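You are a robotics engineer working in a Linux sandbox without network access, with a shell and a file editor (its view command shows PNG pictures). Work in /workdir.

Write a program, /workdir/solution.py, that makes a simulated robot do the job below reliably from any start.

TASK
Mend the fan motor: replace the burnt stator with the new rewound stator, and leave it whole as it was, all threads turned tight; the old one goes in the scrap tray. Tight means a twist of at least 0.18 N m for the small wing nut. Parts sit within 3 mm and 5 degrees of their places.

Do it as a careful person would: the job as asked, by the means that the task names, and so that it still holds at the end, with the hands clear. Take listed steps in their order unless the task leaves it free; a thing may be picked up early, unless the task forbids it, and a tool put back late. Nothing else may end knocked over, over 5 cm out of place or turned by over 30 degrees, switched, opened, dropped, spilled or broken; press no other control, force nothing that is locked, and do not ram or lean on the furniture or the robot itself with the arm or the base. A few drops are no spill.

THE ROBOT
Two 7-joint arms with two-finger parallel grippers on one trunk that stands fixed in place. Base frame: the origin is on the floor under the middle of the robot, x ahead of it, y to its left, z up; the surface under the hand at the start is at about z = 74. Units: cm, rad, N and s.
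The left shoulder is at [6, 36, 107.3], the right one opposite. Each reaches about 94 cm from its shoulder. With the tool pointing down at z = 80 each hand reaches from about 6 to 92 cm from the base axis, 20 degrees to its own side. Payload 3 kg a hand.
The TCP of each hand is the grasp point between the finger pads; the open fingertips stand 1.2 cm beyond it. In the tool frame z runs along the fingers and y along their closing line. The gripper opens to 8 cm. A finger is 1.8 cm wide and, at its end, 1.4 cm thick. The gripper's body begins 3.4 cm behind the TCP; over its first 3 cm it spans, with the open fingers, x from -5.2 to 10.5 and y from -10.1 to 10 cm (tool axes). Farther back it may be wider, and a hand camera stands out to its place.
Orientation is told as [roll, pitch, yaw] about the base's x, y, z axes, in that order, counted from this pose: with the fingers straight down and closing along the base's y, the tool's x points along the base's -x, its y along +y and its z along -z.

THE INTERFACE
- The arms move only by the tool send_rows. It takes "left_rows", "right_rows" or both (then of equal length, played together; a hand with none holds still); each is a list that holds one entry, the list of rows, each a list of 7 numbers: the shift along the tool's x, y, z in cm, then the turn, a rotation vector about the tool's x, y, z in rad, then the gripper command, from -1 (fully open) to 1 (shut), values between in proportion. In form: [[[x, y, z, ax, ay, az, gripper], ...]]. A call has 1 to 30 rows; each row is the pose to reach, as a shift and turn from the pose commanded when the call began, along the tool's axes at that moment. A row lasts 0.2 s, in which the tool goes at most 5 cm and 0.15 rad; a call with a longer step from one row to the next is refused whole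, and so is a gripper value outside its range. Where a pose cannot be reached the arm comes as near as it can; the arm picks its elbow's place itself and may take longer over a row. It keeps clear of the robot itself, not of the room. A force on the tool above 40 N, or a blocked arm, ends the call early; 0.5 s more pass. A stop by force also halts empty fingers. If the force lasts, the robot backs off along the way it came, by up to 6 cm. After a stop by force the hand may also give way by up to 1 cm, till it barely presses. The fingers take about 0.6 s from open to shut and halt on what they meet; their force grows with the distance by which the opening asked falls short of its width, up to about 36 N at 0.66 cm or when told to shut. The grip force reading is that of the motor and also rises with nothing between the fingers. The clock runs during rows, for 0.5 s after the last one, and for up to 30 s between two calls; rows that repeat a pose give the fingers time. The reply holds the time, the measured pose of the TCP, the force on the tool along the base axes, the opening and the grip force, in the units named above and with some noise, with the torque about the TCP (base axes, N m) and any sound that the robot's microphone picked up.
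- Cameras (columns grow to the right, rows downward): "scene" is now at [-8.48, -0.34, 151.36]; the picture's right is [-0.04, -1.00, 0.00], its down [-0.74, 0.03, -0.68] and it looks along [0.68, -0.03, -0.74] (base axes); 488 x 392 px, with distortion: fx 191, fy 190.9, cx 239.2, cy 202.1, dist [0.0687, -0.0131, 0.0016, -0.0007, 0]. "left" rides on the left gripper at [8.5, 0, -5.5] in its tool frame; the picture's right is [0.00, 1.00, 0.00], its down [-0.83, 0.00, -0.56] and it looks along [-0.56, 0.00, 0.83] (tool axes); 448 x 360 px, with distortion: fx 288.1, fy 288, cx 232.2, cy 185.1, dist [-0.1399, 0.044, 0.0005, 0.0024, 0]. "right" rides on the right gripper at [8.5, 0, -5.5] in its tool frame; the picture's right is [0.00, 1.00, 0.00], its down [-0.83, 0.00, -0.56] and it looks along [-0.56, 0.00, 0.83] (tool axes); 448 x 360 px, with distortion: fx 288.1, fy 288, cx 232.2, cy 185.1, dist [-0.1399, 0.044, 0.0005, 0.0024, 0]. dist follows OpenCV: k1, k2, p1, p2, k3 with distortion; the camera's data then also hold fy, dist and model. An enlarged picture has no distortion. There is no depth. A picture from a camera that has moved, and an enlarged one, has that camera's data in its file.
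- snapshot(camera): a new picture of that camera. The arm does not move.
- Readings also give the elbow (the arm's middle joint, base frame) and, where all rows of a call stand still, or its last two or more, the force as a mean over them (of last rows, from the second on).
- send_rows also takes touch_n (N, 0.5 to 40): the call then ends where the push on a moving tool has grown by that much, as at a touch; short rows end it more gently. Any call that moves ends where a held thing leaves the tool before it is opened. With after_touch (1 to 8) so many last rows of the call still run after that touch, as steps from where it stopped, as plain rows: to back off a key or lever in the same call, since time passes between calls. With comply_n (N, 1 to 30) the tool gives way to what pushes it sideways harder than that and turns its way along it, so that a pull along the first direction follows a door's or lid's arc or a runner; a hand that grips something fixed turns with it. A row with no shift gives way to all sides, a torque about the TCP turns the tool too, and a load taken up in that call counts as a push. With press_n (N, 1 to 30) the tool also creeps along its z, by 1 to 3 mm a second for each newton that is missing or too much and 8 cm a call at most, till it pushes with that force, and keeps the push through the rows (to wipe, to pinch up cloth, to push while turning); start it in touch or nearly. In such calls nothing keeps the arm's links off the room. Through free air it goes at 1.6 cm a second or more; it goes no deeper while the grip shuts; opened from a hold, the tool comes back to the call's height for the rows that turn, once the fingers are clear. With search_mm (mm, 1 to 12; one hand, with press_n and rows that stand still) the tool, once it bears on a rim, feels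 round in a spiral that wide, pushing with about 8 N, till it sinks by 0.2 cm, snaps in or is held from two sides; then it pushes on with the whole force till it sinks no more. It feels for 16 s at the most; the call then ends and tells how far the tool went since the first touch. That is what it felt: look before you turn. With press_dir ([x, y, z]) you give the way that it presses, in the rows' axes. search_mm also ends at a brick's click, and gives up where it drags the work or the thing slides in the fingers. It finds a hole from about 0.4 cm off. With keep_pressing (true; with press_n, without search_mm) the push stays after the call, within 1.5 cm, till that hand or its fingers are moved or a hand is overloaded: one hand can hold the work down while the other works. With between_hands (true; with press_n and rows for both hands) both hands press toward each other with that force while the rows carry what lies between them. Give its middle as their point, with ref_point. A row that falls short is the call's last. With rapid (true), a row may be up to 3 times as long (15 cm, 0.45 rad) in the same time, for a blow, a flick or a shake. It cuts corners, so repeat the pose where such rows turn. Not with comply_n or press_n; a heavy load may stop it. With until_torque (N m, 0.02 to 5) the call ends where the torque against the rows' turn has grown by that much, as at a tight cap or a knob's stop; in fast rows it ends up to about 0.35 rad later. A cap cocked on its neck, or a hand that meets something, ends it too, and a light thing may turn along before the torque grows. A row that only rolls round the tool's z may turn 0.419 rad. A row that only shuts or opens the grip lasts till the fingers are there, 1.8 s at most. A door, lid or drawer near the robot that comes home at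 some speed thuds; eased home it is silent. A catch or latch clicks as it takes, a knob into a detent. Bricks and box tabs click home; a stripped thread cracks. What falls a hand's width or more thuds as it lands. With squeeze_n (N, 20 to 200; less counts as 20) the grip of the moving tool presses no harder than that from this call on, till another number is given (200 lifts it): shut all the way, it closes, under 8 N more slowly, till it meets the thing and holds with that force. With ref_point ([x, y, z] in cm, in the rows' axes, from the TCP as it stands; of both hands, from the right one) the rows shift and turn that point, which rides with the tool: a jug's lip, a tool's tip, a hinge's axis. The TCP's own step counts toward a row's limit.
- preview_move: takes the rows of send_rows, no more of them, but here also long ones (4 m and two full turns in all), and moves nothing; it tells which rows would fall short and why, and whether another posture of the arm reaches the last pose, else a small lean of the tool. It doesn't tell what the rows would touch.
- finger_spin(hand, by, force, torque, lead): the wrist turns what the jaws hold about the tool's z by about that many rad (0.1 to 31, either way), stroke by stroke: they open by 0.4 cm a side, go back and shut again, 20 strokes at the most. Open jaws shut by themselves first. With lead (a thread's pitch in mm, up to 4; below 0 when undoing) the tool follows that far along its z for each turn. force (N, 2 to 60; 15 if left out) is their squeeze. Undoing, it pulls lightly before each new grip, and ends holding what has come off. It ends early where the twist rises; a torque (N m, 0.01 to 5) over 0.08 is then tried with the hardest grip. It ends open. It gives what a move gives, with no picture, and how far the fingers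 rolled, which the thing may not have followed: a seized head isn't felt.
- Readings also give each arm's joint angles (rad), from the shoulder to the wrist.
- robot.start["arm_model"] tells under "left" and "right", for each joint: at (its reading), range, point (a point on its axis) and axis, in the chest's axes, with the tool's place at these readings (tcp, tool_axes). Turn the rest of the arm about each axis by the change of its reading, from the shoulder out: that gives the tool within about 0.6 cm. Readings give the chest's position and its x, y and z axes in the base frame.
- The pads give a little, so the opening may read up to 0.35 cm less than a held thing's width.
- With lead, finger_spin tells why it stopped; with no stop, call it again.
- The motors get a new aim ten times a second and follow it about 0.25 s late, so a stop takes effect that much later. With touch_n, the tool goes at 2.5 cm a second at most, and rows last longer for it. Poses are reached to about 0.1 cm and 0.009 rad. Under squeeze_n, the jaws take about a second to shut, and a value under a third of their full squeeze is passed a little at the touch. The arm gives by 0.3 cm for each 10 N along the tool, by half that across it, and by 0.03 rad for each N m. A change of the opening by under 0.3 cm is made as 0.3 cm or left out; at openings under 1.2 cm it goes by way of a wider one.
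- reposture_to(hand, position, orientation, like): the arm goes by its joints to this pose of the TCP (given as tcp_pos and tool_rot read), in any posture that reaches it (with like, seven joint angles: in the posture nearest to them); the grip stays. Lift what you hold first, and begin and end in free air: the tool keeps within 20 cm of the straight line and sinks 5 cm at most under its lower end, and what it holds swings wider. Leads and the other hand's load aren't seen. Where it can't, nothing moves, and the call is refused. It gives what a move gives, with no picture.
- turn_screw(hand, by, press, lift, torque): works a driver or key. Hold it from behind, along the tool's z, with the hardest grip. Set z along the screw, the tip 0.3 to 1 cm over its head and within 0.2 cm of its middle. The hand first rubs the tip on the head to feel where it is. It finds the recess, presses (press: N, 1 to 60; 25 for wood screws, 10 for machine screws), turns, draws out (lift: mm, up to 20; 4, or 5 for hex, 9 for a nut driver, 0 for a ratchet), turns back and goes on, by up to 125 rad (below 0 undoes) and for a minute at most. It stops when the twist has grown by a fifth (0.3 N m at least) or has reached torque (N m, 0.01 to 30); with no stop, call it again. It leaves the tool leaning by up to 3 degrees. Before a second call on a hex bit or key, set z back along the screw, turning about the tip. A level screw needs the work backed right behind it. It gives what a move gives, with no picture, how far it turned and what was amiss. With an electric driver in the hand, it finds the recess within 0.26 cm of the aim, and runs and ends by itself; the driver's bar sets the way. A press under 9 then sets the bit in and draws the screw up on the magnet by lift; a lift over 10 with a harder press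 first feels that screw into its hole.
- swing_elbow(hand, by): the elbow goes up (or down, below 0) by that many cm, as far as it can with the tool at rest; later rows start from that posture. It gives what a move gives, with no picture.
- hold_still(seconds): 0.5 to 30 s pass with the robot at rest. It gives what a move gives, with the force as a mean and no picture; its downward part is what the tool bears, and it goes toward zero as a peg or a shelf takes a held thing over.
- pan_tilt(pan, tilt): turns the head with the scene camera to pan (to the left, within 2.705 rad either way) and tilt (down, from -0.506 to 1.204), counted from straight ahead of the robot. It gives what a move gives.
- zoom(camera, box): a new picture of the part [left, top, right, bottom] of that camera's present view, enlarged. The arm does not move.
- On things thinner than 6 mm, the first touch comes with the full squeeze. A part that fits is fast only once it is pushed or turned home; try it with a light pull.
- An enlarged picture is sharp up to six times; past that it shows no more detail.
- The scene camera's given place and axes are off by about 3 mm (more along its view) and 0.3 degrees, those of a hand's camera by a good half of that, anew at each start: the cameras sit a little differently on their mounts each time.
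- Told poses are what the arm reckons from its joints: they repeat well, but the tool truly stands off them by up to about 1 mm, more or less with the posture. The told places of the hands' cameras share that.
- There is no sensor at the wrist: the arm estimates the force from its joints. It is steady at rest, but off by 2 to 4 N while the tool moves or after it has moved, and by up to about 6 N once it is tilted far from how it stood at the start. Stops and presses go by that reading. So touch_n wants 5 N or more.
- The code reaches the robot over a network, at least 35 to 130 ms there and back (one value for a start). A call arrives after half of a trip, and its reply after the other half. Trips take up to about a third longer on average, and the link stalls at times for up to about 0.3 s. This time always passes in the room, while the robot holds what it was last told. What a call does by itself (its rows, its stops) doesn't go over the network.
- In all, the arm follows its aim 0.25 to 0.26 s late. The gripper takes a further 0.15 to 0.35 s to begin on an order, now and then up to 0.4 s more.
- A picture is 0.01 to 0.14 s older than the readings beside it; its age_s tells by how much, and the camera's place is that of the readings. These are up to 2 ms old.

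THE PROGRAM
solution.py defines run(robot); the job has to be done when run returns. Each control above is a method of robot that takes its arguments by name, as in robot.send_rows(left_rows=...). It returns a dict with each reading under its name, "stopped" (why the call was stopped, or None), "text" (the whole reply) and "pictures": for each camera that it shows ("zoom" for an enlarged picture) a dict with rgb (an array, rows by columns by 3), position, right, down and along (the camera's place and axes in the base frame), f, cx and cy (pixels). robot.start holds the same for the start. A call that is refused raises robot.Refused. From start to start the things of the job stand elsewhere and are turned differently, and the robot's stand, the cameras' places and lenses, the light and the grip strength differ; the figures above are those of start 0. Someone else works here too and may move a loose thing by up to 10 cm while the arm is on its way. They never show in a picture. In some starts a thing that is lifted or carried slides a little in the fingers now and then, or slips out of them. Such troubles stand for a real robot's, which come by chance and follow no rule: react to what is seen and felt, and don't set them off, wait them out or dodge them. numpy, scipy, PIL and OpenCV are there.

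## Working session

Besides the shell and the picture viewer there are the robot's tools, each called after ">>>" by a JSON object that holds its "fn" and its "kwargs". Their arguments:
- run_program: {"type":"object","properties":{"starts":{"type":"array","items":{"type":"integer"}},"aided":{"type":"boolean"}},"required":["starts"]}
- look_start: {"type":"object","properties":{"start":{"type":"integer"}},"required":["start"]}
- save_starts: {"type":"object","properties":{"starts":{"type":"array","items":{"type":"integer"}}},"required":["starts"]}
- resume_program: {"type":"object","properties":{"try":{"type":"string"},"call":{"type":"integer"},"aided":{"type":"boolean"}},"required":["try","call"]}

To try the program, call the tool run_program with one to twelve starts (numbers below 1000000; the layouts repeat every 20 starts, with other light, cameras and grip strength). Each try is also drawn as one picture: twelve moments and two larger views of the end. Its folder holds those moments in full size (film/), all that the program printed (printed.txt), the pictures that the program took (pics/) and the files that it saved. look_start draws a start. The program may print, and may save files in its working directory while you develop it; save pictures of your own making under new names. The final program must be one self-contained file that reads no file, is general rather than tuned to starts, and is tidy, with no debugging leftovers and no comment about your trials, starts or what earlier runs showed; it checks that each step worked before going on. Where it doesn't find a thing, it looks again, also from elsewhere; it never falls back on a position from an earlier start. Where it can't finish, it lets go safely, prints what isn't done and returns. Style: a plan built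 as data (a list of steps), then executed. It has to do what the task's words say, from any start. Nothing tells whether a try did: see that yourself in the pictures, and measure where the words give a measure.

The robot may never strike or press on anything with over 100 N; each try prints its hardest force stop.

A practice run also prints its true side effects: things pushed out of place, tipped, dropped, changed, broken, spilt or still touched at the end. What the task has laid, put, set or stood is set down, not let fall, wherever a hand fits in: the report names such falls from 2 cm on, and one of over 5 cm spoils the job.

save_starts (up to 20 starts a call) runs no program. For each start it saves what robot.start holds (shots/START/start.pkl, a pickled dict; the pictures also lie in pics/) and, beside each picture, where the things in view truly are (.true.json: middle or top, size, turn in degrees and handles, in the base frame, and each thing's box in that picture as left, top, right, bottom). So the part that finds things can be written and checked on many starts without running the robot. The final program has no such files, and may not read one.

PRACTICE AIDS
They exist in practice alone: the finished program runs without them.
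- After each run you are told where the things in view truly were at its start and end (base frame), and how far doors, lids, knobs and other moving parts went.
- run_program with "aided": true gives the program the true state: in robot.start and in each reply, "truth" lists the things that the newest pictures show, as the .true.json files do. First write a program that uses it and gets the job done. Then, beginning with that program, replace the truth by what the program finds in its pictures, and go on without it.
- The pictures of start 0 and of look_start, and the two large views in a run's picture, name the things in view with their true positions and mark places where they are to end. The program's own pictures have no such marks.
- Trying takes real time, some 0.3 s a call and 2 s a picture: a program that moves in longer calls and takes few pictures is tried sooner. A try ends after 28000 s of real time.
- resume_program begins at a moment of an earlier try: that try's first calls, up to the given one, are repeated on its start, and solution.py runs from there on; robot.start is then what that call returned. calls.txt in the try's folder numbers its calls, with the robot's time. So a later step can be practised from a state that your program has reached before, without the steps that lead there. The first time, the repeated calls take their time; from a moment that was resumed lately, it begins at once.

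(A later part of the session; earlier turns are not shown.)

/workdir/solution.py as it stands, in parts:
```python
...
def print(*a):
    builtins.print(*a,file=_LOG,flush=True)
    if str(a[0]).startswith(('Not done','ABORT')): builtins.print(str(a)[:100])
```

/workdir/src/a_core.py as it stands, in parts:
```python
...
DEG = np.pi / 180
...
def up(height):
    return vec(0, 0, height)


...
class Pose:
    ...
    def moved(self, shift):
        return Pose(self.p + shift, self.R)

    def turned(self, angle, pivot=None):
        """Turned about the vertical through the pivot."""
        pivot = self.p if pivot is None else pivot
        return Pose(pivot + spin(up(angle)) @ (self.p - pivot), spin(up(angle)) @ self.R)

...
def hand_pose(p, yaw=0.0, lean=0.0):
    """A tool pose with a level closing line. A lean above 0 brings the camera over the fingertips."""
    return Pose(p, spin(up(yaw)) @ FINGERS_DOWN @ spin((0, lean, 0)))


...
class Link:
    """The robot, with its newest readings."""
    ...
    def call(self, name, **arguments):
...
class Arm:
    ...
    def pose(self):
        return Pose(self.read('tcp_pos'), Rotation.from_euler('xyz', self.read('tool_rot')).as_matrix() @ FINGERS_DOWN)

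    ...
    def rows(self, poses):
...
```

```bash
cd /workdir; cat > dev/lg.sh <<'E'
#!/bin/sh
# lg.sh run from-pattern lines [width]
grep -v PREVIEW /workdir/runs/$1/log.txt | sed -e 's/  */ /g' -e 's/stopped in row/row/' -e 's/ hand): the force on the tool/)/' -e 's/changed by as much.*/touch/' -e 's/passed its limit at \([0-9]* N\).*/LIMIT \1/' -e "s/\[('\([a-z_]*\)', \([0-9.]*\))\]/\1=\2/" | awk -v p="$2" '$0~p{q=1} q' | head -$3 | cut -c1-${4:-140}
E
chmod +x dev/lg.sh; for s in 1 14; do echo == $s; dev/lg.sh 026_start$s 'done: .* thrust' 42; done
```

```text
== 1
done: 9 take off thrust ring t=327.2 calls=231
 see 339.2 l bearing [48.5 10. 81.18] yaw 2 tilt 0 d=[ 0. 0. -0.03] w=5.18 F=[3.7 2.3 0.6]
 345.6 r touch_n=6 p=[48.55 5.75 82.1 ] yaw=89.9 F=[-1.4 0.1 1.8] Tz=0.09 w=0.0 row 6 (right) touch
 347.7 l touch_n=12 p=[48.5 10.04 82.44] yaw=89.8 F=[3.1 2. 1.2] Tz=-0.1 w=5.18 
 353.8 r press_n=8 p=[48.55 5.68 82.02] yaw=89.9 F=[-0.9 -1.8 8.9] Tz=0.03 w=0.0 
 see 359.1 l bearing [48.5 9.9 82.18] yaw 13 tilt 2 d=[-0.05 -0. -0.08] w=3.33 F=[ 4.8 -1. -3.8]
 361.1 l [] p=[48.59 10.01 83.5 ] yaw=94.0 F=[ 4. 1.6 -2.4] Tz=-0.11 w=3.33 row 7 (right) LIMIT 40 N
 362.9 r press_n=8 p=[48.54 5.7 81.98] yaw=89.9 F=[-2.6 -1.6 7.9] Tz=0.05 w=0.0 
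 see 362.9 l bearing [48.5 9.8 82.45] yaw 18 tilt 2 d=[ 0.02 -0.13 0.04] w=3.33 F=[3.8 2.3 0. ]
 365.0 l [] p=[48.47 9.97 83.64] yaw=89.0 F=[ 4.8 1.7 -1.9] Tz=-0.23 w=3.33 row 8 (right) LIMIT 40 N
 366.7 r press_n=8 p=[48.64 5.67 82.01] yaw=89.8 F=[-2.5 -1.1 8.3] Tz=0.02 w=0.0 
 see 366.7 l bearing [48.5 9.8 82.65] yaw 13 tilt 2 d=[0.06 0.02 0.04] w=3.33 F=[ 5.4 0.4 -0.3]
 368.6 r press_n=8 p=[48.64 5.67 82.01] yaw=89.8 F=[-2.5 -1. 8.2] Tz=0.03 w=0.0 
 see 368.6 l bearing [48.5 9.8 82.65] yaw 13 tilt 2 d=[-0. -0. 0.] w=3.33 F=[ 5.2 0.4 -0.1]
 370.5 r press_n=8 p=[48.64 5.67 82.01] yaw=89.8 F=[-2. -0.9 6.1] Tz=0.03 w=0.0 
 see 370.5 l bearing [48.5 9.8 82.65] yaw 13 tilt 2 d=[-0. -0. 0.] w=3.33 F=[ 5.5 0.1 -0.4]
 372.4 r press_n=8 p=[48.64 5.67 82.01] yaw=89.8 F=[-2.5 -1.1 8.2] Tz=0.03 w=0.0 
 see 372.4 l bearing [48.5 9.8 82.65] yaw 13 tilt 2 d=[-0. -0. 0.] w=3.33 F=[5.2 0.3 0.1]
 374.2 r press_n=8 p=[48.64 5.67 82.01] yaw=89.8 F=[-2.5 -0.9 8.3] Tz=0.03 w=0.0 
 see 374.2 l bearing [48.5 9.8 82.65] yaw 13 tilt 2 d=[-0. -0. 0.] w=3.33 F=[5.2 0.3 0.1]
 376.1 r press_n=8 p=[48.65 5.67 82.01] yaw=89.8 F=[-2.6 -1.1 8.4] Tz=0.02 w=0.0 
 see 376.1 l bearing [48.5 9.8 82.65] yaw 13 tilt 2 d=[-0. -0. 0.] w=3.33 F=[ 5.2 0.2 -0.1]
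 378.0 r press_n=8 p=[48.65 5.67 82.01] yaw=89.8 F=[-2.6 -0.9 8.4] Tz=0.02 w=0.0 
 see 378.0 l bearing [48.5 9.8 82.65] yaw 13 tilt 2 d=[-0. -0. 0.] w=3.33 F=[ 5.2 0.3 -0.2]
 379.8 r press_n=8 p=[48.65 5.67 82.01] yaw=89.8 F=[-2.6 -1. 8.3] Tz=0.02 w=0.0 
 see 379.8 l bearing [48.5 9.8 82.65] yaw 13 tilt 2 d=[-0. -0. 0.] w=3.33 F=[ 5.1 0.2 -0.1]
 381.7 r press_n=8 p=[48.65 5.67 82.01] yaw=89.8 F=[-1.9 -0.5 6. ] Tz=0.02 w=0.0 
 see 381.7 l bearing [48.5 9.8 82.65] yaw 13 tilt 2 d=[0. 0. 0.] w=3.33 F=[4.8 0.3 0.2]
 383.5 r press_n=8 p=[48.65 5.67 82.01] yaw=89.8 F=[-2.6 -1. 8.2] Tz=0.02 w=0.0 
 see 383.5 l bearing [48.5 9.8 82.65] yaw 13 tilt 2 d=[-0. -0. 0.] w=3.33 F=[ 5. 0.4 -0.1]
 385.4 r press_n=8 p=[48.65 5.67 82.01] yaw=89.8 F=[-2.6 -1. 8.3] Tz=0.03 w=0.0 
 see 385.4 l bearing [48.5 9.8 82.65] yaw 13 tilt 2 d=[-0. -0. 0.] w=3.33 F=[ 5.1 0.3 -0.2]
 387.2 r press_n=8 p=[48.65 5.67 82.01] yaw=89.8 F=[-2.5 -0.9 8.3] Tz=0.03 w=0.0 
 see 387.2 l bearing [48.5 9.8 82.65] yaw 13 tilt 2 d=[-0. -0. 0.] w=3.33 F=[ 4.9 0.3 -0.2]
 389.1 r press_n=8 p=[48.65 5.67 82.01] yaw=89.8 F=[-2.8 -1. 8.3] Tz=0.03 w=0.0 
 see 389.1 l bearing [48.5 9.8 82.65] yaw 13 tilt 2 d=[-0. -0. 0.] w=3.33 F=[ 5. 0.3 -0.3]
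 390.9 r press_n=8 p=[48.65 5.67 82.01] yaw=89.8 F=[-2.8 -1. 8.3] Tz=0.01 w=0.0 
 see 390.9 l bearing [48.5 9.8 82.65] yaw 13 tilt 2 d=[-0. -0. 0.] w=3.33 F=[ 5. 0.5 -0.5]
 392.8 r press_n=8 p=[48.65 5.67 82.01] yaw=89.8 F=[-2.7 -0.7 8.3] Tz=0.03 w=0.0 
 see 392.8 l bearing [48.5 9.8 82.65] yaw 13 tilt 2 d=[-0. -0.01 0. ] w=3.33 F=[ 5.1 0.4 -0.2]
 394.6 r press_n=8 p=[48.66 5.67 82.01] yaw=89.8 F=[-2.7 -0.8 8.3] Tz=0.01 w=0.0 
 see 394.6 l bearing [48.5 9.8 82.65] yaw 13 tilt 2 d=[0. 0. 0.] w=3.33 F=[ 5. 0.5 -0.2]
== 14
done: 9 take off thrust ring t=324.2 calls=229
 see 338.1 l bearing [58.4 -5.1 81.18] yaw 1 tilt 0 d=[-0.1 -0.1 -0.03] w=5.19 F=[-0.5 1.9 0.5]
 345.3 r touch_n=6 p=[58.47 -9.5 82.06] yaw=89.7 F=[0.4 0.4 2. ] Tz=0.17 w=0.0 row 6 (right) touch
 347.4 l touch_n=12 p=[58.38 -5.07 82.4 ] yaw=90.1 F=[1.1 1.6 1.5] Tz=0.11 w=5.19 
 353.8 r press_n=8 p=[58.44 -9.5 82.02] yaw=89.6 F=[ 0.2 -1.8 7.1] Tz=0.23 w=0.0 
 355.1 l [] p=[58.35 -5.07 82.12] yaw=87.6 F=[-0.3 2.8 0.9] Tz=0.02 w=3.42 row 4 (right) LIMIT 40 N
 356.9 r press_n=8 p=[58.5 -9.55 82. ] yaw=89.5 F=[ 0.5 -1.4 6.9] Tz=0.19 w=0.0 
 see 356.9 l bearing [58.4 -5.2 81.25] yaw -0 tilt 3 d=[-0.04 0.01 0.08] w=3.42 F=[0.4 2.5 0.4]
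 358.7 r press_n=8 p=[58.5 -9.55 82. ] yaw=89.6 F=[-1. 0. 7.8] Tz=0.18 w=0.0 
 see 358.7 l bearing [58.4 -5.2 81.25] yaw -0 tilt 3 d=[0.01 0. 0.01] w=3.42 F=[0.5 2.5 0.4]
 360.6 r press_n=8 p=[58.52 -9.56 82. ] yaw=89.6 F=[-0.1 0.1 6.9] Tz=0.19 w=0.0 
 see 360.6 l bearing [58.4 -5.2 81.25] yaw -0 tilt 3 d=[-0.01 -0. 0.01] w=3.42 F=[1.1 2.1 0.4]
 362.4 r press_n=8 p=[58.54 -9.58 81.99] yaw=89.4 F=[ 0.1 -1.2 9.9] Tz=0.18 w=0.02 
 see 362.4 l bearing [58.4 -5.2 81.23] yaw -0 tilt 3 d=[-0. 0. -0.02] w=3.42 F=[0.5 3. 0.6]
 364.3 r press_n=8 p=[58.54 -9.58 81.99] yaw=89.5 F=[ 0.9 -1.2 7.5] Tz=0.19 w=0.02 
 see 364.3 l bearing [58.4 -5.2 81.23] yaw -0 tilt 3 d=[0. 0. 0.] w=3.42 F=[0.6 2.8 0.5]
 366.1 r press_n=8 p=[58.54 -9.58 81.99] yaw=89.5 F=[ 1. -1.2 7.5] Tz=0.19 w=0.02 
 see 366.1 l bearing [58.4 -5.2 81.23] yaw -0 tilt 3 d=[0. 0. 0.] w=3.42 F=[0.6 2.8 0.6]
 368.0 r press_n=8 p=[58.53 -9.58 81.99] yaw=89.5 F=[ 0.9 -1. 7.5] Tz=0.18 w=0.0 
 see 368.0 l bearing [58.4 -5.2 81.23] yaw -0 tilt 3 d=[0. 0. 0.] w=3.42 F=[0.2 3.1 0.6]
 369.9 r press_n=8 p=[58.53 -9.58 81.99] yaw=89.5 F=[ 1. -1.2 7.5] Tz=0.19 w=0.0 
 see 369.9 l bearing [58.4 -5.2 81.23] yaw -0 tilt 3 d=[0. 0. 0.] w=3.42 F=[0.2 3. 0.5]
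 371.7 r press_n=8 p=[58.53 -9.58 81.99] yaw=89.5 F=[ 0.2 -1.5 9.7] Tz=0.18 w=0.0 
 see 371.7 l bearing [58.4 -5.2 81.23] yaw -0 tilt 3 d=[0. 0. 0.] w=3.42 F=[0.2 3.2 0.6]
 373.6 r press_n=8 p=[58.53 -9.57 81.99] yaw=89.5 F=[ 1. -1.1 7.4] Tz=0.19 w=0.0 
 see 373.6 l bearing [58.4 -5.2 81.23] yaw -0 tilt 3 d=[-0. -0. 0.] w=3.42 F=[0.4 2.9 0.6]
 375.4 r press_n=8 p=[58.53 -9.57 81.99] yaw=89.5 F=[ 1. -1.5 7.4] Tz=0.2 w=0.0 
 see 375.4 l bearing [58.4 -5.2 81.23] yaw -0 tilt 3 d=[0. 0. 0.] w=3.42 F=[0.3 3. 0.6]
 377.3 r press_n=8 p=[58.53 -9.57 81.99] yaw=89.5 F=[ 0.9 -1.5 7.5] Tz=0.19 w=0.0 
 see 377.3 l bearing [58.4 -5.2 81.23] yaw -0 tilt 3 d=[ 0. -0. 0.] w=3.42 F=[0.3 3. 0.6]
 379.1 r press_n=8 p=[58.53 -9.57 81.99] yaw=89.5 F=[ 0.3 -1.6 9.7] Tz=0.2 w=0.0 
 see 379.1 l bearing [58.4 -5.2 81.23] yaw -0 tilt 3 d=[0. 0. 0.] w=3.42 F=[0.5 2.8 0.6]
 381.0 r press_n=8 p=[58.53 -9.57 81.99] yaw=89.5 F=[ 1.2 -1.4 7.4] Tz=0.19 w=0.0 
 see 381.0 l bearing [58.4 -5.2 81.23] yaw -0 tilt 3 d=[0. 0. 0.] w=3.42 F=[0.3 2.8 0.7]
 382.9 r press_n=8 p=[58.53 -9.57 81.99] yaw=89.5 F=[ 0.4 -1.8 9.7] Tz=0.21 w=0.0 
 see 382.9 l bearing [58.4 -5.2 81.23] yaw -0 tilt 3 d=[0. 0. 0.] w=3.42 F=[0.6 2.7 0.6]
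 384.7 r press_n=8 p=[58.53 -9.57 81.99] yaw=89.5 F=[ 1.2 -1.5 7.4] Tz=0.2 w=0.0 
 see 384.7 l bearing [58.4 -5.2 81.23] yaw -0 tilt 3 d=[0. 0. 0.] w=3.42 F=[0.4 2.8 0.6]
 386.6 r press_n=8 p=[58.53 -9.57 81.99] yaw=89.5 F=[ 1.1 -1.4 7.3] Tz=0.19 w=0.0 
 see 386.6 l bearing [58.4 -5.2 81.23] yaw -0 tilt 3 d=[0. 0. 0.] w=3.42 F=[0.1 3. 0.6]
 388.4 r press_n=8 p=[58.53 -9.57 81.99] yaw=89.5 F=[ 0.2 -2. 9.7] Tz=0.19 w=0.0 
 see 388.4 l bearing [58.4 -5.2 81.23] yaw -0 tilt 3 d=[0. 0. 0.] w=3.42 F=[0.4 2.8 0.6]
```

```bash
cd /workdir; awk '$2>343 && $2<358' runs/026_start14/calls.txt | tr '\n' ';'; echo; for s in 8 10 18 7; do echo == $s; dev/lg.sh 026_start$s 'done: .* thrust' 400 | awk '/done: 10/{exit} 1' | grep -E 'LIMIT|see|pull off' | awk '/see/{z=$7; sub(/\]/,"",z); if(z!=lz) printf "%s(t%s) ", z,$11; lz=z; next} /LIMIT/{for(i=1;i<=NF;i++) if($i=="row") printf "[r%s%s] ",$(i+1),$(i+2); next} {print}' | cut -c1-900; done; echo; dev/lg.sh 026_start10 'done: 12' 30 130
```

```text
237 343.6 s send_rows;238 345.3 s send_rows;239 346.1 s send_rows;240 347.4 s send_rows;241 348.2 s send_rows;242 348.9 s send_rows;243 349.7 s send_rows;244 350.4 s send_rows;245 352.1 s send_rows;246 353.8 s send_rows;247 355.1 s send_rows;248 356.9 s send_rows;249 356.9 s zoom;
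== 8
81.18(t0) [r5(right)] 81.23(t2) 81.25(t2) pull off bearing: the bearing does not come off
81.23(t0) [r3(right)] 81.25(t1) [r4(right)] 81.23(t2) 81.25(t2) pull off bearing: the bearing does not come off
81.23(t0) [r18(right)] 81.85(t1) [r6(right)] 81.95(t2) [r6(right)] 82.05(t1) [r10(right)] 82.28(t2) [r23(right)] 83.15(t1) 84.15(t2) [r11(right)] 84.65(t1) 85.55(t2) 86.85(t2) [r7(right)] 87.15(t2) 88.15(t2) pull off bearing: the bearing does not come off
89.35(t1) 50.(ttilt) 73.98(t0) 
== 10
81.18(t0) [r17(right)] 81.75(t2) pull off bearing: the bearing does not come off
81.68(t0) [r6(right)] 81.73(t2) [r14(right)] 82.15(t2) pull off bearing: the bearing does not come off
[r8(right)] 82.35(t1) [r10(right)] 82.55(t1) [r21(right)] 83.28(t2) 83.25(t2) pull off bearing: the bearing does not come off
84.25(t1) 85.55(t2) 86.85(t2) [r13(right)] 87.42(t2) pull off bearing: the bearing does not come off
87.38(t0) 88.63(t1) 90.95(t2) 46.6(t13) -17.6(ttilt) 
== 18
81.18(t0) [r18(right)] -10.1(ttilt) [r11(right)] [r5(right)] pull off bearing: the bearing does not come off
81.85(t1) [r5(right)] -10.(ttilt) pull off bearing: the bearing does not come off
81.77(t1) [r5(right)] 81.75(t1) pull off bearing: the bearing does not come off
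[r2(right)] [r5(right)] -10.(ttilt) [r2(right)] [r2(right)] 81.73(t0) [r24(right)] -10.(ttilt) [r24(right)] [r10(right)] [r11(right)] -10.1(ttilt) [r7(right)] -10.(ttilt) [r10(right)] pull off bearing: the bearing does not come off
Not done: pull off bearing
== 7
81.18(t0) [r2(right)] 81.25(t2) [r4(right)] pull off bearing: the bearing does not come off
81.23(t0) [r8(right)] 81.25(t2) [r5(right)] 81.27(t2) 81.25(t2) pull off bearing: the bearing does not come off
81.27(t0) [r11(right)] 81.45(t2) [r4(right)] 81.42(t2) [r21(right)] 82.08(t2) pull off bearing: the bearing does not come off
82.05(t0) 82.95(t2) [r2(right)] [r1(right)] [r1(right)] [r21(right)] 83.65(t1) [r5(right)] [r5(right)] Not done: pull off bearing

done: 12 fit rewound stator t=841.3 calls=648
 choose bearing right yaw -90 -> [ 0. 0. 81.2] yaw -97
 see 852.7 r housing [63.7 10.2 74. ] yaw 6 tilt 0 d=[0. 0. 0.] w=4.0 F=[ 0. -2. 0.7]
 see 852.7 r rewound stator [63.7 10.2 76.97] yaw -24 tilt 0 d=[ 0. 0. -0.] w=4.0 F=[ 0. -2. 0.7]
 choose bearing right yaw -90 -> [ 0. 0. 81.2] yaw -97
 see 857.4 r bearing [ 46.6 -17.6 73.98] yaw 13 tilt 0 d=[0. 0. 0.] w=5.18 F=[1.7 0.2 0.2]
 860.1 r touch_n=12 p=[ 46.58 -17.62 75.77] yaw=-89.9 F=[0. 0. 0.6] Tz=0.69 w=5.18 
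 see 864.8 r held bearing [ 46.6 -17.7 76.98] yaw 13 tilt 0 d=[-0.01 -0.01 0.07] w=3.31 F=[ 1.4 -1.5 -2.6]
 see 873.1 r held bearing [63.7 10.1 89.22] yaw 7 tilt 0 d=[-0.04 -0.1 0.01] w=3.31 F=[ 0.2 -1.7 -1.4]
 see 877.2 r held bearing [63.7 10.3 89.18] yaw 6 tilt 0 d=[-0.02 0.08 -0.04] w=3.31 F=[ 0.4 0.4 -1.5]
 see 879.7 r held bearing [63.7 10.2 89.18] yaw 6 tilt 0 d=[ 0.01 0.01 -0.01] w=3.31 F=[ 0.8 0.1 -1.2]
 881.9 r touch_n=7 p=[63.74 10.23 89.83] yaw=-97.5 F=[ 0. -0.8 0.2] Tz=0.65 w=3.31 row 6 (right) touch
 see 881.9 r held bearing [63.7 10.2 88.25] yaw 6 tilt 0 d=[-0. -0.02 0.01] w=3.31 F=[ 0. -0.8 0.2]
 883.4 r touch_n=28 p=[63.79 10.24 89.4 ] yaw=-97.4 F=[-1.5 -2.2 15.8] Tz=0.77 w=3.31 
 see 883.4 r held bearing [63.8 10.2 87.82] yaw 6 tilt 0 d=[ 0.04 -0.02 0.01] w=3.31 F=[-1.5 -2.2 15.8]
 884.9 r touch_n=28 p=[63.81 10.27 88.14] yaw=-97.4 F=[-1.8 -2.4 16.7] Tz=0.46 w=3.31 
 see 884.9 r held bearing [63.8 10.2 86.55] yaw 6 tilt 0 d=[-0.02 -0.03 -0.02] w=3.31 F=[-1.8 -2.4 16.7]
 886.4 r touch_n=28 p=[63.81 10.28 86.81] yaw=-97.4 F=[-2.4 -2.2 15.8] Tz=0.56 w=3.31 
 see 886.4 r held bearing [63.8 10.2 85.22] yaw 6 tilt 0 d=[ 0. -0.01 0. ] w=3.31 F=[-2.4 -2.2 15.8]
 887.9 r touch_n=28 p=[63.81 10.25 85.54] yaw=-97.4 F=[-3.6 -1.8 16.7] Tz=0.48 w=3.31 
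 see 887.9 r held bearing [63.8 10.2 83.98] yaw 6 tilt 0 d=[0. 0.03 0.02] w=3.31 F=[-3.6 -1.8 16.7]
 889.4 r touch_n=28 p=[63.79 10.29 84.26] yaw=-97.4 F=[-3.2 -2.5 17.6] Tz=0.74 w=3.31 
 see 889.4 r held bearing [63.8 10.2 82.68] yaw 6 tilt 0 d=[ 0.02 -0.04 -0.02] w=3.31 F=[-3.2 -2.5 17.6]
 890.7 r touch_n=28 p=[63.72 10.26 83.06] yaw=-97.4 F=[-5.6 -3.7 17.6] Tz=0.7 w=3.31 
 see 890.7 r held bearing [63.7 10.2 81.48] yaw 6 tilt 1 d=[-0.03 0.03 -0. ] w=3.31 F=[-5.6 -3.7 17.6]
 896.4 r touch_n=30 p=[63.7 10.04 83.5 ] yaw=-97.2 F=[-4.9 -3.9 16. ] Tz=0.58 w=3.28 
push on bearing: the right arm fell short by 1.2 cm and 1 degrees
 choose bearing left yaw 90 -> [ 0. 0. 81.2] yaw 90
 see 911.0 l housing [63.7 10.2 74. ] yaw 6 tilt 0 d=[0. 0. 0.] w=3.98 F=[1.4 1. 0.5]
 see 911.0 l rewound stator [63.7 10.2 76.97] yaw -24 tilt 0 d=[ 0. 0. -0.] w=3.98 F=[1.4 1. 0.5]
```

```bash
cd /workdir; grep -E 'WRENCH|^[a-zA-Z(]' runs/026_start8/log.txt | grep -v '^done: [0-9] ' | cut -c1-520 | sed 's/\/nan//g'
```

```text
   WRENCH second nut 0.33 -66:0.09 -74:0.01 -82/0:0.15 -90/0:0.22 -30/53:-0.08 30/115:0.16 [('top cover', [44.4, 10.0, 81.7], -90.0, 0)]
   WRENCH first nut 0.33 -66:0.00 -74:0.11 -82/0:0.01 -90/0:0.02 -30/54:-0.07 30/113:-0.05 [('top cover', [44.4, 10.0, 81.7], -90.0, 0)]
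   WRENCH third nut 0.33 114:0.12 106:0.12 98/0:0.10 90/0:0.10 122/27:0.05 155/59:0.01 30/114:-0.10 [('top cover', [44.4, 10.0, 81.7], -90.0, 0)]
pull off bearing: the bearing does not come off
pull off bearing: the bearing does not come off
pull off bearing: the bearing does not come off
done: 10 pull off bearing t=641.8 calls=507
done: 11 scrap burnt stator t=674.5 calls=536
done: 12 fit rewound stator t=708.3 calls=570
done: 13 push on bearing t=756.5 calls=614
done: 14 fit thrust ring t=812.7 calls=648
done: 15 fit cover t=854.3 calls=682
   WRENCH second nut 0.03 -31:0.11 -22:0.23 -14/264:0.01 -6/264:0.18 -30/247:0.01 -55/222:0.12 -78/199:0.16 -102/174:0.18 -127/149:0.00 -151/126:0.15 5/100:0.08 [('top cover', [44.1, 10.2, 81.7], -86.0, 0)]
done: 16 screw on second nut t=954.6 calls=757
screw on first nut: the left arm stopped: stopped in row 3 (left hand): the force on the tool passed its limit at 48 N (the readings are from 
   WRENCH first nut 0.03 26:0.12 35:0.08 43/-39:0.13 51/-39:0.09 27/-63:0.11 4/-86:0.04 -20/250:0.10 -43/227:0.10 -67/203:0.07 -91/179:0.08 76/166:0.11 62/152:0.02 [('top cover', [44.2, 9.7, 81.7], -95.0, 0)]
done: 17 screw on first nut t=1054.3 calls=839
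   WRENCH third nut 0.03 102:0.00 110:0.03 117/36:0.04 126/36:0.15 102/16:-0.02 78/-6:0.14 55/-29:0.23 32/-52:0.15 8/-76:0.11 -16/258:0.07 -40/233:0.05 137/231:-0.03 [('top cover', [44.2, 9.7, 81.7], -95.0, 0)]
done: 18 screw on third nut t=1155.7 calls=912
   WRENCH third nut -0.21 117:0.18 125:0.02 133/231:0.08 141/231:0.21 135/228:0.08 129/223:0.20 123/217:0.19 117/211:0.02 112/206:0.12 106/200:0.09 100/195:0.23 94/190:0.13 88/185:0.29 83/180:0.28 76/175:0.38 71/170:0.30 65/165:0.40 59/160:0.49 53/155:0.51 [('top cover', [44.2, 9.7, 81.7], -95.0, 0)]
done: 19 tighten third nut t=1182.6 calls=940
   WRENCH first nut 0.03 38:0.08 46:0.13 54/152:0.03 62/152:0.12 56/146:0.10 50/140:-0.04 44/134:0.00 38/128:-0.05 32/122:0.03 26/116:-0.03 20/110:0.04 14/104:-0.02 8/98:0.08 2/92:-0.05 -4/86:0.12 -10/80:0.07 -16/74:0.09 -22/68:0.07 [('top cover', [44.2, 9.7, 81.7], -96.0, 0)]
tighten first nut: the left arm stopped: stopped in row 2 (left hand): the force on the tool passed its limit at 44 N (the readings are from 
   WRENCH first nut -0.18 -49:0.05 -40:0.03 -33/65:0.06 -25/65:0.13 -31/59:0.01 -36/54:0.09 -42/48:0.04 -48/42:0.12 -54/36:-0.01 -59/30:0.01 -65/24:0.04 -71/19:0.03 -77/13:0.03 -82/7:0.02 -88/1:0.02 -94/-5:0.04 -100/-10:0.05 [('top cover', [44.2, 9.7, 81.7], -96.0, 0)]
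tighten first nut: the left arm stopped: stopped in row 2 (left hand): the force on the tool passed its limit at 42 N (the readings are from 
   WRENCH first nut -0.18 56:0.18 63:0.03 72/-10:0.13 80/-10:0.04 74/-17:0.01 68/-23:-0.01 62/-29:0.10 56/-35:0.13 50/-41:0.06 44/-47:0.12 38/-53:-0.01 32/-58:0.09 [('top cover', [44.2, 9.7, 81.7], -96.0, 0)]
tighten first nut: the left arm stopped: stopped in row 2 (left hand): the force on the tool passed its limit at 43 N (the readings are from 
   WRENCH first nut -1.53 3:0.13 11:0.10 19/-63:0.04 27/-63:0.12 21/-64:0.08 15/-69:0.05 9/-74:0.09 4/-79:-0.02 -2/-85:0.04 -8/269:0.07 -14/263:0.09 -19/258:0.08 -25/252:0.15 -30/246:0.11 -36/240:-0.11 -42/233:0.06 -48/227:0.02 -54/221:0.12 -59/214:0.08 -65/208:0.01 -71/202:0.00 -76/196:0.04 -83/190:0.05 -88/184:-0.07 -94/178:0.18 -100/173:-0.04 74/168:0.06 68/163:0.05 62/156:0.12 56/151:0.08 50/145:-0.08 44/139:-0.12 38/134:0.04 32/128:0.16 26/122:0.02 20/116:-0.01 14/110:-0.02 8/104:-0.05 2/99:0.05 -4/93:
tighten first nut: the left arm stopped: stopped in row 2 (left hand): the force on the tool passed its limit at 43 N (the readings are from 
   WRENCH first nut -2.63 8:-0.04 16:-0.02 24/122:0.12 32/122:0.11 25/120:0.02 20/116:0.00 13/109:0.05 8/104:0.11 2/98:0.08 -4/93:0.08 -10/87:0.04 -16/81:-0.06 -22/75:0.06 -28/69:0.08 -34/62:0.03 -40/56:0.01 -46/50:0.00 -52/44:0.04 -58/38:0.00 -64/32:0.07 -70/26:-0.06 -76/20:-0.02 -82/14:0.00 -88/7:0.01 -94/1:0.04 -100/-6:0.13 74/-10:-0.01 68/-17:-0.03 62/-24:-0.01 55/-31:0.01 50/-37:0.02 44/-42:0.03 38/-48:0.01 32/-54:0.03 26/-59:-0.02 20/-65:0.04 14/-70:0.04 8/-76:0.07 2/-82:-0.04 -4/-87:0.15 -10/267:0.04
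done: 20 tighten first nut t=1519.2 calls=1246
   WRENCH second nut -0.15 -27:0.10 -19:0.04 -12/87:-0.13 -3/87:-0.02 -9/87:0.01 -15/82:-0.05 -21/76:-0.02 -26/70:0.07 -32/65:0.01 -39/60:0.17 -43/56:0.24 -50/50:0.13 -55/44:0.31 -61/39:0.25 -67/34:0.39 [('top cover', [44.2, 10.0, 81.7], -99.0, 0)]
done: 21 tighten second nut t=1546.8 calls=1274
   WRENCH second nut -0.2 -81:-0.01 -73:-0.02 -65/33:-0.09 -57/33:0.08 -63/33:0.05 -68/33:0.44 -74/27:0.51 [('top cover', [44.2, 10.0, 81.7], -99.0, 0)]
done: 22 tighten second nut t=1563.8 calls=1288
   WRENCH first nut -2.7 -18:0.11 -10:-0.04 -2/96:-0.09 6/96:0.00 0/96:0.05 -5/95:0.33 -11/90:0.44 -18/84:0.55 [('top cover', [44.2, 10.0, 81.7], -99.0, 0)]
done: 23 tighten first nut t=1587.5 calls=1307
   WRENCH third nut -0.26 38:-0.23 46:0.06 54/152:-0.02 62/152:0.02 56/152:0.06 51/151:0.35 44/148:0.54w0.66 [('top cover', [44.2, 10.0, 81.7], -99.0, 0)]
done: 24 tighten third nut t=1613.8 calls=1326
fit capacitor: the capacitor left the fingers
done: 25 fit capacitor t=1690.3 calls=1388
done: 26 clear hands t=1698.3 calls=1390
```

```bash
cd /workdir; cat > dev/exp_head.py <<'E'

import builtins
np.set_printoptions(precision=2,suppress=True,linewidth=200)
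LOG=open('log.txt','w')
def P(*a): builtins.print(*a,file=LOG,flush=True)
def T(link,*names,cam='left'):
    tr=link.call('snapshot',camera=cam).get('truth',[])
    return ' '.join(f"{t['name'][:9]}{t['centre']}z{t['foot_top_z'][0]} y{t['yaw']+90:.0f} t{t['tilt']}" for t in tr if any(n in t['name'] for n in names))
E
cat src/a_core.py dev/exp_head.py > solution.py; cat >> solution.py <<'E'
def run(robot):
    k=Link(robot); L,R=Arm(k,'left'),Arm(k,'right'); L.opening=R.opening=0
    def st(tag): P(tag,k.readings['clock'],'L',L.pose.p,round(L.pose.yaw/DEG,1),L.force,L.twist,L.width,'R',R.pose.p,R.force,R.width,(k.readings['stopped'] or '')[:100])
    st('start'); P(T(k,'bearing','burnt','housing'))
    S=hand_pose(L.pose.p,90*DEG,45*DEG)
    z=0
    for i,a in enumerate([2,4,6,8,4,0,-4,-8,-4,0,4,8,0,-8,0,8,0,-8,0]):
        z+=0.03
        r=k.call('send_rows',**L.rows([S.moved(up(z)).turned(a*DEG)])); st(f'a={a}')
        if r['stopped']: P(r['text'][:1500]); P(T(k,'bearing','burnt','housing'))
    P(T(k,'bearing','burnt','housing'))
    for i in range(8):
        z+=0.12
        r=k.call('send_rows',**L.rows([S.moved(up(z))])); st('pull'); P(T(k,'bearing','burnt'))
    k.call('zoom',camera='scene',box=[200,150,300,230])
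    k.call('snapshot',camera='right')
E
```

```text
(no output)
```

>>> {"fn": "resume_program", "kwargs": {"try": "runs/026_start14", "call": 246, "aided": true}}

```text
start 14: the program ran to its end; ended at 375 s after 40 calls; force stops 1, the hardest at 40 N; side effects: fm bearing is still touched; fm burnt is still touched; picture: runs/027_start14/film.png
truly, at the start (base frame, cm): rewound stator middle [66.6, 11.9, 79.8], turned -105.0 degrees; top cover middle [59.4, -5.0, 81.7], turned -90.0 degrees; clip-on capacitor middle [57.6, -6.5, 86.8], turned -120.0 degrees; small wing nut middle [66.5, -5.0, 83.4], turned -90.0 degrees; small wing nut middle [54.5, 1.9, 83.4], turned -90.0 degrees; small wing nut middle [54.5, -11.9, 83.4], turned -90.0 degrees; burnt stator middle [58.5, -5.0, 82.8], turned -90.0 degrees; scrap top [63.5, -37.0, 74.4], turned -90.0 degrees; motor housing middle [58.5, -5.0, 80.0], turned -90.0 degrees; scrap tray middle [63.5, -37.0, 75.5], turned -90.0 degrees; stator rest block middle [63.5, 25.0, 75.3], turned -90.0 degrees
truly, at the end (base frame, cm): rewound stator middle [66.6, 11.9, 79.8], turned -105.0 degrees; upper bearing middle [58.4, -5.1, 83.0], turned -77.0 degrees; thrust ring middle [45.6, 17.5, 74.3], turned -89.0 degrees; top cover middle [46.3, -27.5, 76.5], turned -89.0 degrees; clip-on capacitor middle [45.4, 10.8, 76.6], turned -91.0 degrees; small wing nut middle [43.5, -7.4, 74.9], turned 99.0 degrees; small wing nut middle [45.6, 2.5, 74.9], turned 29.0 degrees; small wing nut middle [45.6, -15.0, 74.9], turned 156.0 degrees; burnt stator middle [58.4, -5.2, 83.0], turned -85.0 degrees; scrap top [63.5, -37.0, 74.4], turned -90.0 degrees; motor housing middle [58.4, -5.0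, 80.0], turned -89.0 degrees; scrap tray middle [63.5, -37.0, 75.5], turned -90.0 degrees; motor leaflet middle [89.4, 3.6, 87.3], turned -93.0 degrees; stator rest block middle [63.5, 25.0, 75.3], turned -90.0 degrees
```

```bash
cd /workdir; ls runs | tail -1; cut -c1-230 runs/$(ls runs | tail -1)/log.txt | head -70
```

```text
027_start14
start 353.8 L [58.37 -5.14 82.2 ] 90.0 [ 2.  -2.4  0.4] 0.09 3.42 R [58.42 -9.52 82.02] [ 0.2 -1.8  7.1] 0.0 
upper bea[58.4, -5.2, 81.8]z81.2 y1 t2 burnt sta[58.4, -5.2, 82.9]z76.9 y1 t2 motor hou[58.4, -5.1, 80.0]z76.2 y1 t0
a=2 354.6 L [58.36 -5.14 82.2 ] 92.1 [-1.3 -1.1  0.7] 0.0 3.42 R [58.45 -9.54 82.01] [ 0.9 -2.2  7.7] 0.0 
a=4 355.4 L [58.39 -5.15 82.19] 94.0 [-2.  -1.4  0.8] 0.04 3.42 R [58.46 -9.55 81.99] [ 1.  -2.5  8.1] 0.0 
a=6 356.1 L [58.34 -5.13 82.19] 96.0 [ 0.9 -2.1 -2.1] 0.04 3.42 R [58.47 -9.55 82.  ] [ 0.7 -2.6  8.8] 0.0 
a=8 356.9 L [58.36 -5.13 82.2 ] 98.0 [-0.4 -1.9 -5.8] 0.1 3.42 R [58.48 -9.55 82.  ] [ 1.5 -2.4  8.3] 0.0 
a=4 357.6 L [58.36 -5.14 82.23] 94.1 [ 0.4 -2.4 -7.7] 0.0 3.42 R [58.44 -9.56 81.99] [-0.3 -2.9  8.9] 0.0 
a=0 358.4 L [58.34 -5.11 82.29] 90.2 [-0.4 -1.  -8. ] -0.09 3.42 R [58.43 -9.55 81.99] [ 0.2 -2.7  7.7] 0.0 
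a=-4 359.1 L [58.41 -5.16 82.57] 85.6 [ -1.2   2.5 -12.9] 0.0 3.4 R [58.45 -9.55 81.98] [ 0.5 -2.4  8.3] 0.0 
a=-8 359.9 L [58.41 -5.2  82.73] 81.8 [-2.   1.1 -5.6] 0.0 3.36 R [58.45 -9.55 81.98] [ 0.7 -2.4  8.1] 0.0 
a=-4 360.9 L [58.42 -5.14 82.71] 85.6 [-0.8  3.9  3.7] 0.11 3.36 R [58.47 -9.57 82.05] [ 1.8  0.6 -0.5] 0.11 stopped in row 1 (right hand): the force on the tool passed its limit at 40 N (the readings are from
clock: 360.9
left_tcp_pos: [58.42, -5.14, 82.71]
left_tool_rot: [-0.005, 0.784, 1.49]
left_wrist_force: [-0.8, 3.9, 3.7]
left_ft_torque: [0.0, -0.3, 0.11]
left_grip_width: 3.36
left_gripper_force: 27.7
left_joint angles: [0.433, 0.658, 0.159, 1.871, 1.264, 0.62, 0.958]
left_elbow: [28.8, 23.98, 127.29]
right_tcp_pos: [58.47, -9.57, 82.05]
right_tool_rot: [-0.002, -0.703, 1.565]
right_wrist_force: [1.8, 0.6, -0.5]
right_ft_torque: [-0.15, 0.15, 0.24]
right_grip_width: 0.11
right_gripper_force: 1.8
right_joint angles: [0.529, 0.524, -0.175, 2.096, 1.353, 0.745, -2.327]
right_elbow: [26.39, -25.69, 130.6]
left joints allow a turn about the tool's z of: [6.109, -1.047]
chest position: [-0.01, 0.02, 107.29]
chest axes: [[1.0, 0.0, 0.0001], [0.0, 1.0, -0.0001], [-0.0001, 0.0001, 1.0]]
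head pan, tilt: [-0.075, 0.663]
stops so far: 1, the hardest at 40 N
stopped in row 1 (right hand): the force on the tool passed its limit at 40 N (the readings are from after the stop); the commanded pose is now the measured one
upper bea[58.4, -5.1, 81.9]z81.3 y9 t2 burnt sta[58.4, -5.2, 82.9]z76.9 y2 t1 motor hou[58.4, -5.1, 80.0]z76.2 y1 t0
a=0 361.6 L [58.39 -5.16 82.69] 89.7 [-1.   2.4  3.2] 0.09 3.34 R [58.53 -9.61 82.02] [ 1.8 -0.1  0.8] 0.0 
a=4 362.4 L [58.38 -5.16 82.65] 94.1 [0.5 1.9 5.8] 0.04 3.34 R [58.52 -9.59 82.05] [ 1.8 -0.3  2. ] 0.0 
a=8 363.1 L [58.38 -5.14 82.62] 97.9 [-0.5  3.3  7.5] 0.05 3.34 R [58.53 -9.56 82.07] [2.2 0.7 1.7] 0.0 
a=0 363.9 L [58.43 -5.14 82.56] 90.6 [0.3 1.5 6.1] 0.33 3.34 R [58.43 -9.55 82.09] [-0.2  0.   3. ] 0.0 
a=-8 364.6 L [58.36 -5.14 82.56] 81.7 [0.8 2.8 5.3] 0.37 3.34 R [58.43 -9.54 82.09] [0.3 0.2 2.2] 0.0 
a=0 365.5 L [58.32 -5.16 82.56] 89.7 [1.9 1.4 3. ] 0.11 3.34 R [58.53 -9.58 82.07] [ 1.5 -0.5  2.8] 0.0 
a=8 366.2 L [58.32 -5.14 82.57] 98.0 [2.2 2.5 2.8] -0.03 3.34 R [58.55 -9.59 82.05] [ 2.6 -0.2  2.2] 0.0 
a=0 367.0 L [58.36 -5.15 82.56] 90.3 [ 2.8  1.2 -1.5] 0.24 3.34 R [58.48 -9.6  82.04] [ 1.  -0.5  2.3] 0.0 
a=-8 367.8 L [58.33 -5.15 82.57] 81.8 [ 1.   1.  -3.8] 0.29 3.34 R [58.46 -9.58 82.01] [ 0.7 -0.6  2.2] 0.0 
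a=0 368.5 L [58.32 -5.18 82.61] 89.9 [ -0.6   0.7 -10.8] 0.1 3.34 R [58.56 -9.56 82.02] [3.  0.3 0.5] 0.0 
upper bea[58.3, -5.2, 81.8]z81.3 y14 t1 burnt sta[58.3, -5.2, 82.9]z76.8 y6 t2 motor hou[58.4, -5.1, 80.0]z76.2 y1 t0
pull 369.3 L [58.43 -5.21 82.95] 89.9 [ -1.6   1.6 -15. ] -0.02 3.34 R [58.55 -9.56 82.06] [2.7 0.2 1.4] 0.0 
upper bea[58.4, -5.2, 82.2]z81.6 y14 t1 burnt sta[58.4, -5.2, 82.9]z76.9 y5 t2
pull 370.1 L [58.42 -5.21 83.  ] 89.8 [ -0.9  -0.4 -15.3] -0.03 3.34 R [58.54 -9.61 82.07] [2.4 0.1 2. ] 0.0 
upper bea[58.4, -5.2, 82.2]z81.7 y13 t1 burnt sta[58.4, -5.2, 83.0]z76.9 y5 t2
pull 370.9 L [58.35 -5.18 83.09] 90.4 [  1.1  -2.7 -15.9] -0.05 3.34 R [58.54 -9.59 82.11] [2.4 1.1 3.3] 0.0 
upper bea[58.3, -5.1, 82.3]z81.8 y14 t1 burnt sta[58.3, -5.2, 83.0]z76.9 y6 t2
pull 371.7 L [58.35 -5.16 83.25] 89.8 [  0.3  -3.  -15.9] 0.07 3.34 R [58.54 -9.54 82.15] [2.3 1.  3.4] 0.0 
upper bea[58.3, -5.1, 82.5]z81.9 y13 t1 burnt sta[58.3, -5.2, 83.0]z77.0 y6 t2
pull 372.5 L [58.33 -5.12 83.36] 89.8 [  0.3  -3.3 -16.1] 0.07 3.34 R [58.55 -9.52 82.18] [2.1 0.9 4.1] 0.0 
upper bea[58.3, -5.1, 82.6]z82.0 y13 t1 burnt sta[58.3, -5.1, 83.0]z77.0 y6 t1
pull 373.3 L [58.37 -5.16 83.42] 90.2 [ -0.9  -1.2 -16.2] 0.06 3.34 R [58.56 -9.54 82.15] [2.8 0.6 3.1] 0.0 
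upper bea[58.4, -5.1, 82.7]z82.1 y14 t1 burnt sta[58.4, -5.2, 83.0]z77.0 y6 t2
pull 374.1 L [58.35 -5.1  83.63] 90.2 [  0.4  -1.7 -16. ] 0.05 3.34 R [58.55 -9.52 82.17] [2.5 0.7 3.5] 0.0 
upper bea[58.3, -5.1, 82.9]z82.3 y14 t1 burnt sta[58.3, -5.1, 83.0]z77.0 y6 t1
pull 374.9 L [58.43 -5.16 83.71] 89.7 [ -0.2  -0.4 -15.1] 0.06 3.34 R [58.55 -9.54 82.14] [2.7 0.8 2.6] 0.0 
upper bea[58.4, -5.1, 83.0]z82.3 y13 t1 burnt sta[58.4, -5.2, 83.0]z77.0 y5 t2
```

```bash
cd /workdir; dev/lg.sh 026_start8 'done: 24' 22 150; dev/lg.sh 026_start8 'done: 13' 16 150
```

```text
done: 24 tighten third nut t=1613.8 calls=1326
 choose capacitor left yaw -61 -> [ 0. 0. 84.2] yaw -125
 see 1623.4 l housing [43.2 10.2 74. ] yaw -9 tilt 0 d=[0. 0.4 0. ] w=4.56 F=[-1.4 1.7 -0.1]
 see 1623.4 l rewound stator [43.2 10.2 76.97] yaw -92 tilt 0 d=[-0.13 -0.39 0. ] w=4.56 F=[-1.4 1.7 -0.1]
 choose capacitor left yaw -61 -> [ 0. 0. 84.2] yaw -129
 see 1627.3 l capacitor [30.47 25. 73.97] yaw -61 tilt 0 d=[0. 0. 0.] w=4.56 F=[-1.5 1. 0.1]
 1630.5 l touch_n=12 p=[31.99 22.22 77.65] yaw=-60.6 F=[-0.4 0.7 0.1] Tz=0.14 w=4.56 
 see 1637.6 l held capacitor [30.47 25. 76.93] yaw -61 tilt 0 d=[-0.01 -0.02 -0.02] w=2.69 F=[ 0.1 0.3 -1.3]
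 1639.0 l [] p=[31.96 22.25 83.4 ] yaw=-61.1 F=[-0.6 1.8 -2.1] Tz=-0.16 w=0.0 row 2 (left hand): the held thing left the tool; the commanded pose is n
fit capacitor: the capacitor left the fingers
 FOUND {'name': 'clip-on capacitor', 'centre': [31.6, 22.3, 76.6], 'size': [5.8, 3.0, 5.1], 'yaw': -58.0, 'tilt': 0, 'foot_top_z': [74.0, 79.1]}
 choose capacitor left yaw -58 -> [ 0. 0. 84.2] yaw -129
 see 1662.0 l housing [43.2 10.2 74. ] yaw -9 tilt 0 d=[0. 0. 0.] w=8.0 F=[-1. 1.9 -0.7]
 see 1662.0 l rewound stator [43.2 10.2 76.97] yaw -92 tilt 0 d=[0. 0. 0.] w=8.0 F=[-1. 1.9 -0.7]
 choose capacitor left yaw -58 -> [ 0. 0. 84.2] yaw -129
 see 1665.8 l capacitor [30.69 23.76 73.97] yaw -58 tilt 0 d=[0. 0. 0.] w=4.61 F=[-1.3 -0.6 0.5]
 1668.4 l touch_n=12 p=[32.31 21.13 77.64] yaw=-58.2 F=[0. 0.7 1.8] Tz=0.1 w=4.61 
 see 1673.9 l held capacitor [30.71 23.77 76.93] yaw -59 tilt 0 d=[ 0.02 -0.02 -0.01] w=2.69 F=[-1.2 -0.3 -2.6]
 see 1681.5 l held capacitor [43.16 10.16 89.2 ] yaw -128 tilt 0 d=[-0.01 -0.01 -0.02] w=2.69 F=[-0.2 0.1 -1. ]
 see 1683.8 l held capacitor [43.18 10.24 89.3 ] yaw -129 tilt 0 d=[-0.01 0.02 0.07] w=2.69 F=[-0.4 0.6 -0.9]
 1687.8 l touch_n=7 p=[41.28 7.86 87.61] yaw=-128.9 F=[ 0. -0.8 0.9] Tz=0.1 w=2.69 row 16 (left) touch
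 see 1690.3 l capacitor [43.21 10.12 84.2 ] yaw -130 tilt 3 d=[ 0.02 -0.1 -0. ] w=4.58 F=[-1.4 0.7 -0.4]
done: 13 push on bearing t=756.5 calls=614
 choose thrust ring right yaw -90 -> [ 0. 0. 82.3] yaw -91
 see 766.5 r housing [43.3 10.2 74. ] yaw 4 tilt 0 d=[0.1 0. 0. ] w=3.98 F=[ 0.8 -1.4 -1.3]
 see 766.5 r rewound stator [43.3 10.2 76.97] yaw -85 tilt 0 d=[0. 0. 0.] w=3.98 F=[ 0.8 -1.4 -1.3]
 choose thrust ring right yaw -90 -> [ 0. 0. 82.3] yaw -91
 see 769.8 r thrust ring [30.6 -4.9 73.97] yaw 5 tilt 0 d=[0. 0. 0.] w=4.78 F=[ 1. 0.6 -1.4]
 772.5 r touch_n=12 p=[30.62 -4.88 75.82] yaw=-89.9 F=[-0.1 -1. -0.7] Tz=0.17 w=4.78 
 see 779.3 r held thrust ring [30.7 -4.9 77.08] yaw 5 tilt 0 d=[ 0.08 -0.02 -0.01] w=2.88 F=[ 0. -0.8 -1.6]
 see 785.4 r held thrust ring [43.4 10.2 89.28] yaw 4 tilt 0 d=[ 0.08 -0.01 0.05] w=2.88 F=[ 0.7 -0.2 0.3]
 see 786.2 r held thrust ring [43.3 10.2 89.18] yaw 4 tilt 0 d=[-0.01 0. 0.01] w=2.88 F=[ 0.8 -0.6 0.2]
 791.2 r touch_n=7 p=[43.26 10.19 84.05] yaw=-91.2 F=[ 0. -1.5 -0.3] Tz=0.08 w=2.88 row 21 (right) touch
 808.4 r press_n=10 p=[43.37 10.29 83.85] yaw=-90.2 F=[-4. -1. 7.1] Tz=0.04 w=2.85 
 see 808.4 r held thrust ring [43.4 10.3 82.38] yaw 13 tilt 1 d=[-0.04 -0.01 0.06] w=2.85 F=[-4. -1. 7.1]
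 809.1 r touch_n=7 p=[43.37 10.26 83.81] yaw=-91.1 F=[-4.2 -1.4 13.3] Tz=0.11 w=2.85 
 see 812.7 r thrust ring [43.3 10.2 82.33] yaw 12 tilt 0 d=[-0.1 -0.08 -0.01] w=4.83 F=[ 0.9 0.2 -0.4]
done: 14 fit thrust ring t=812.7 calls=648
```

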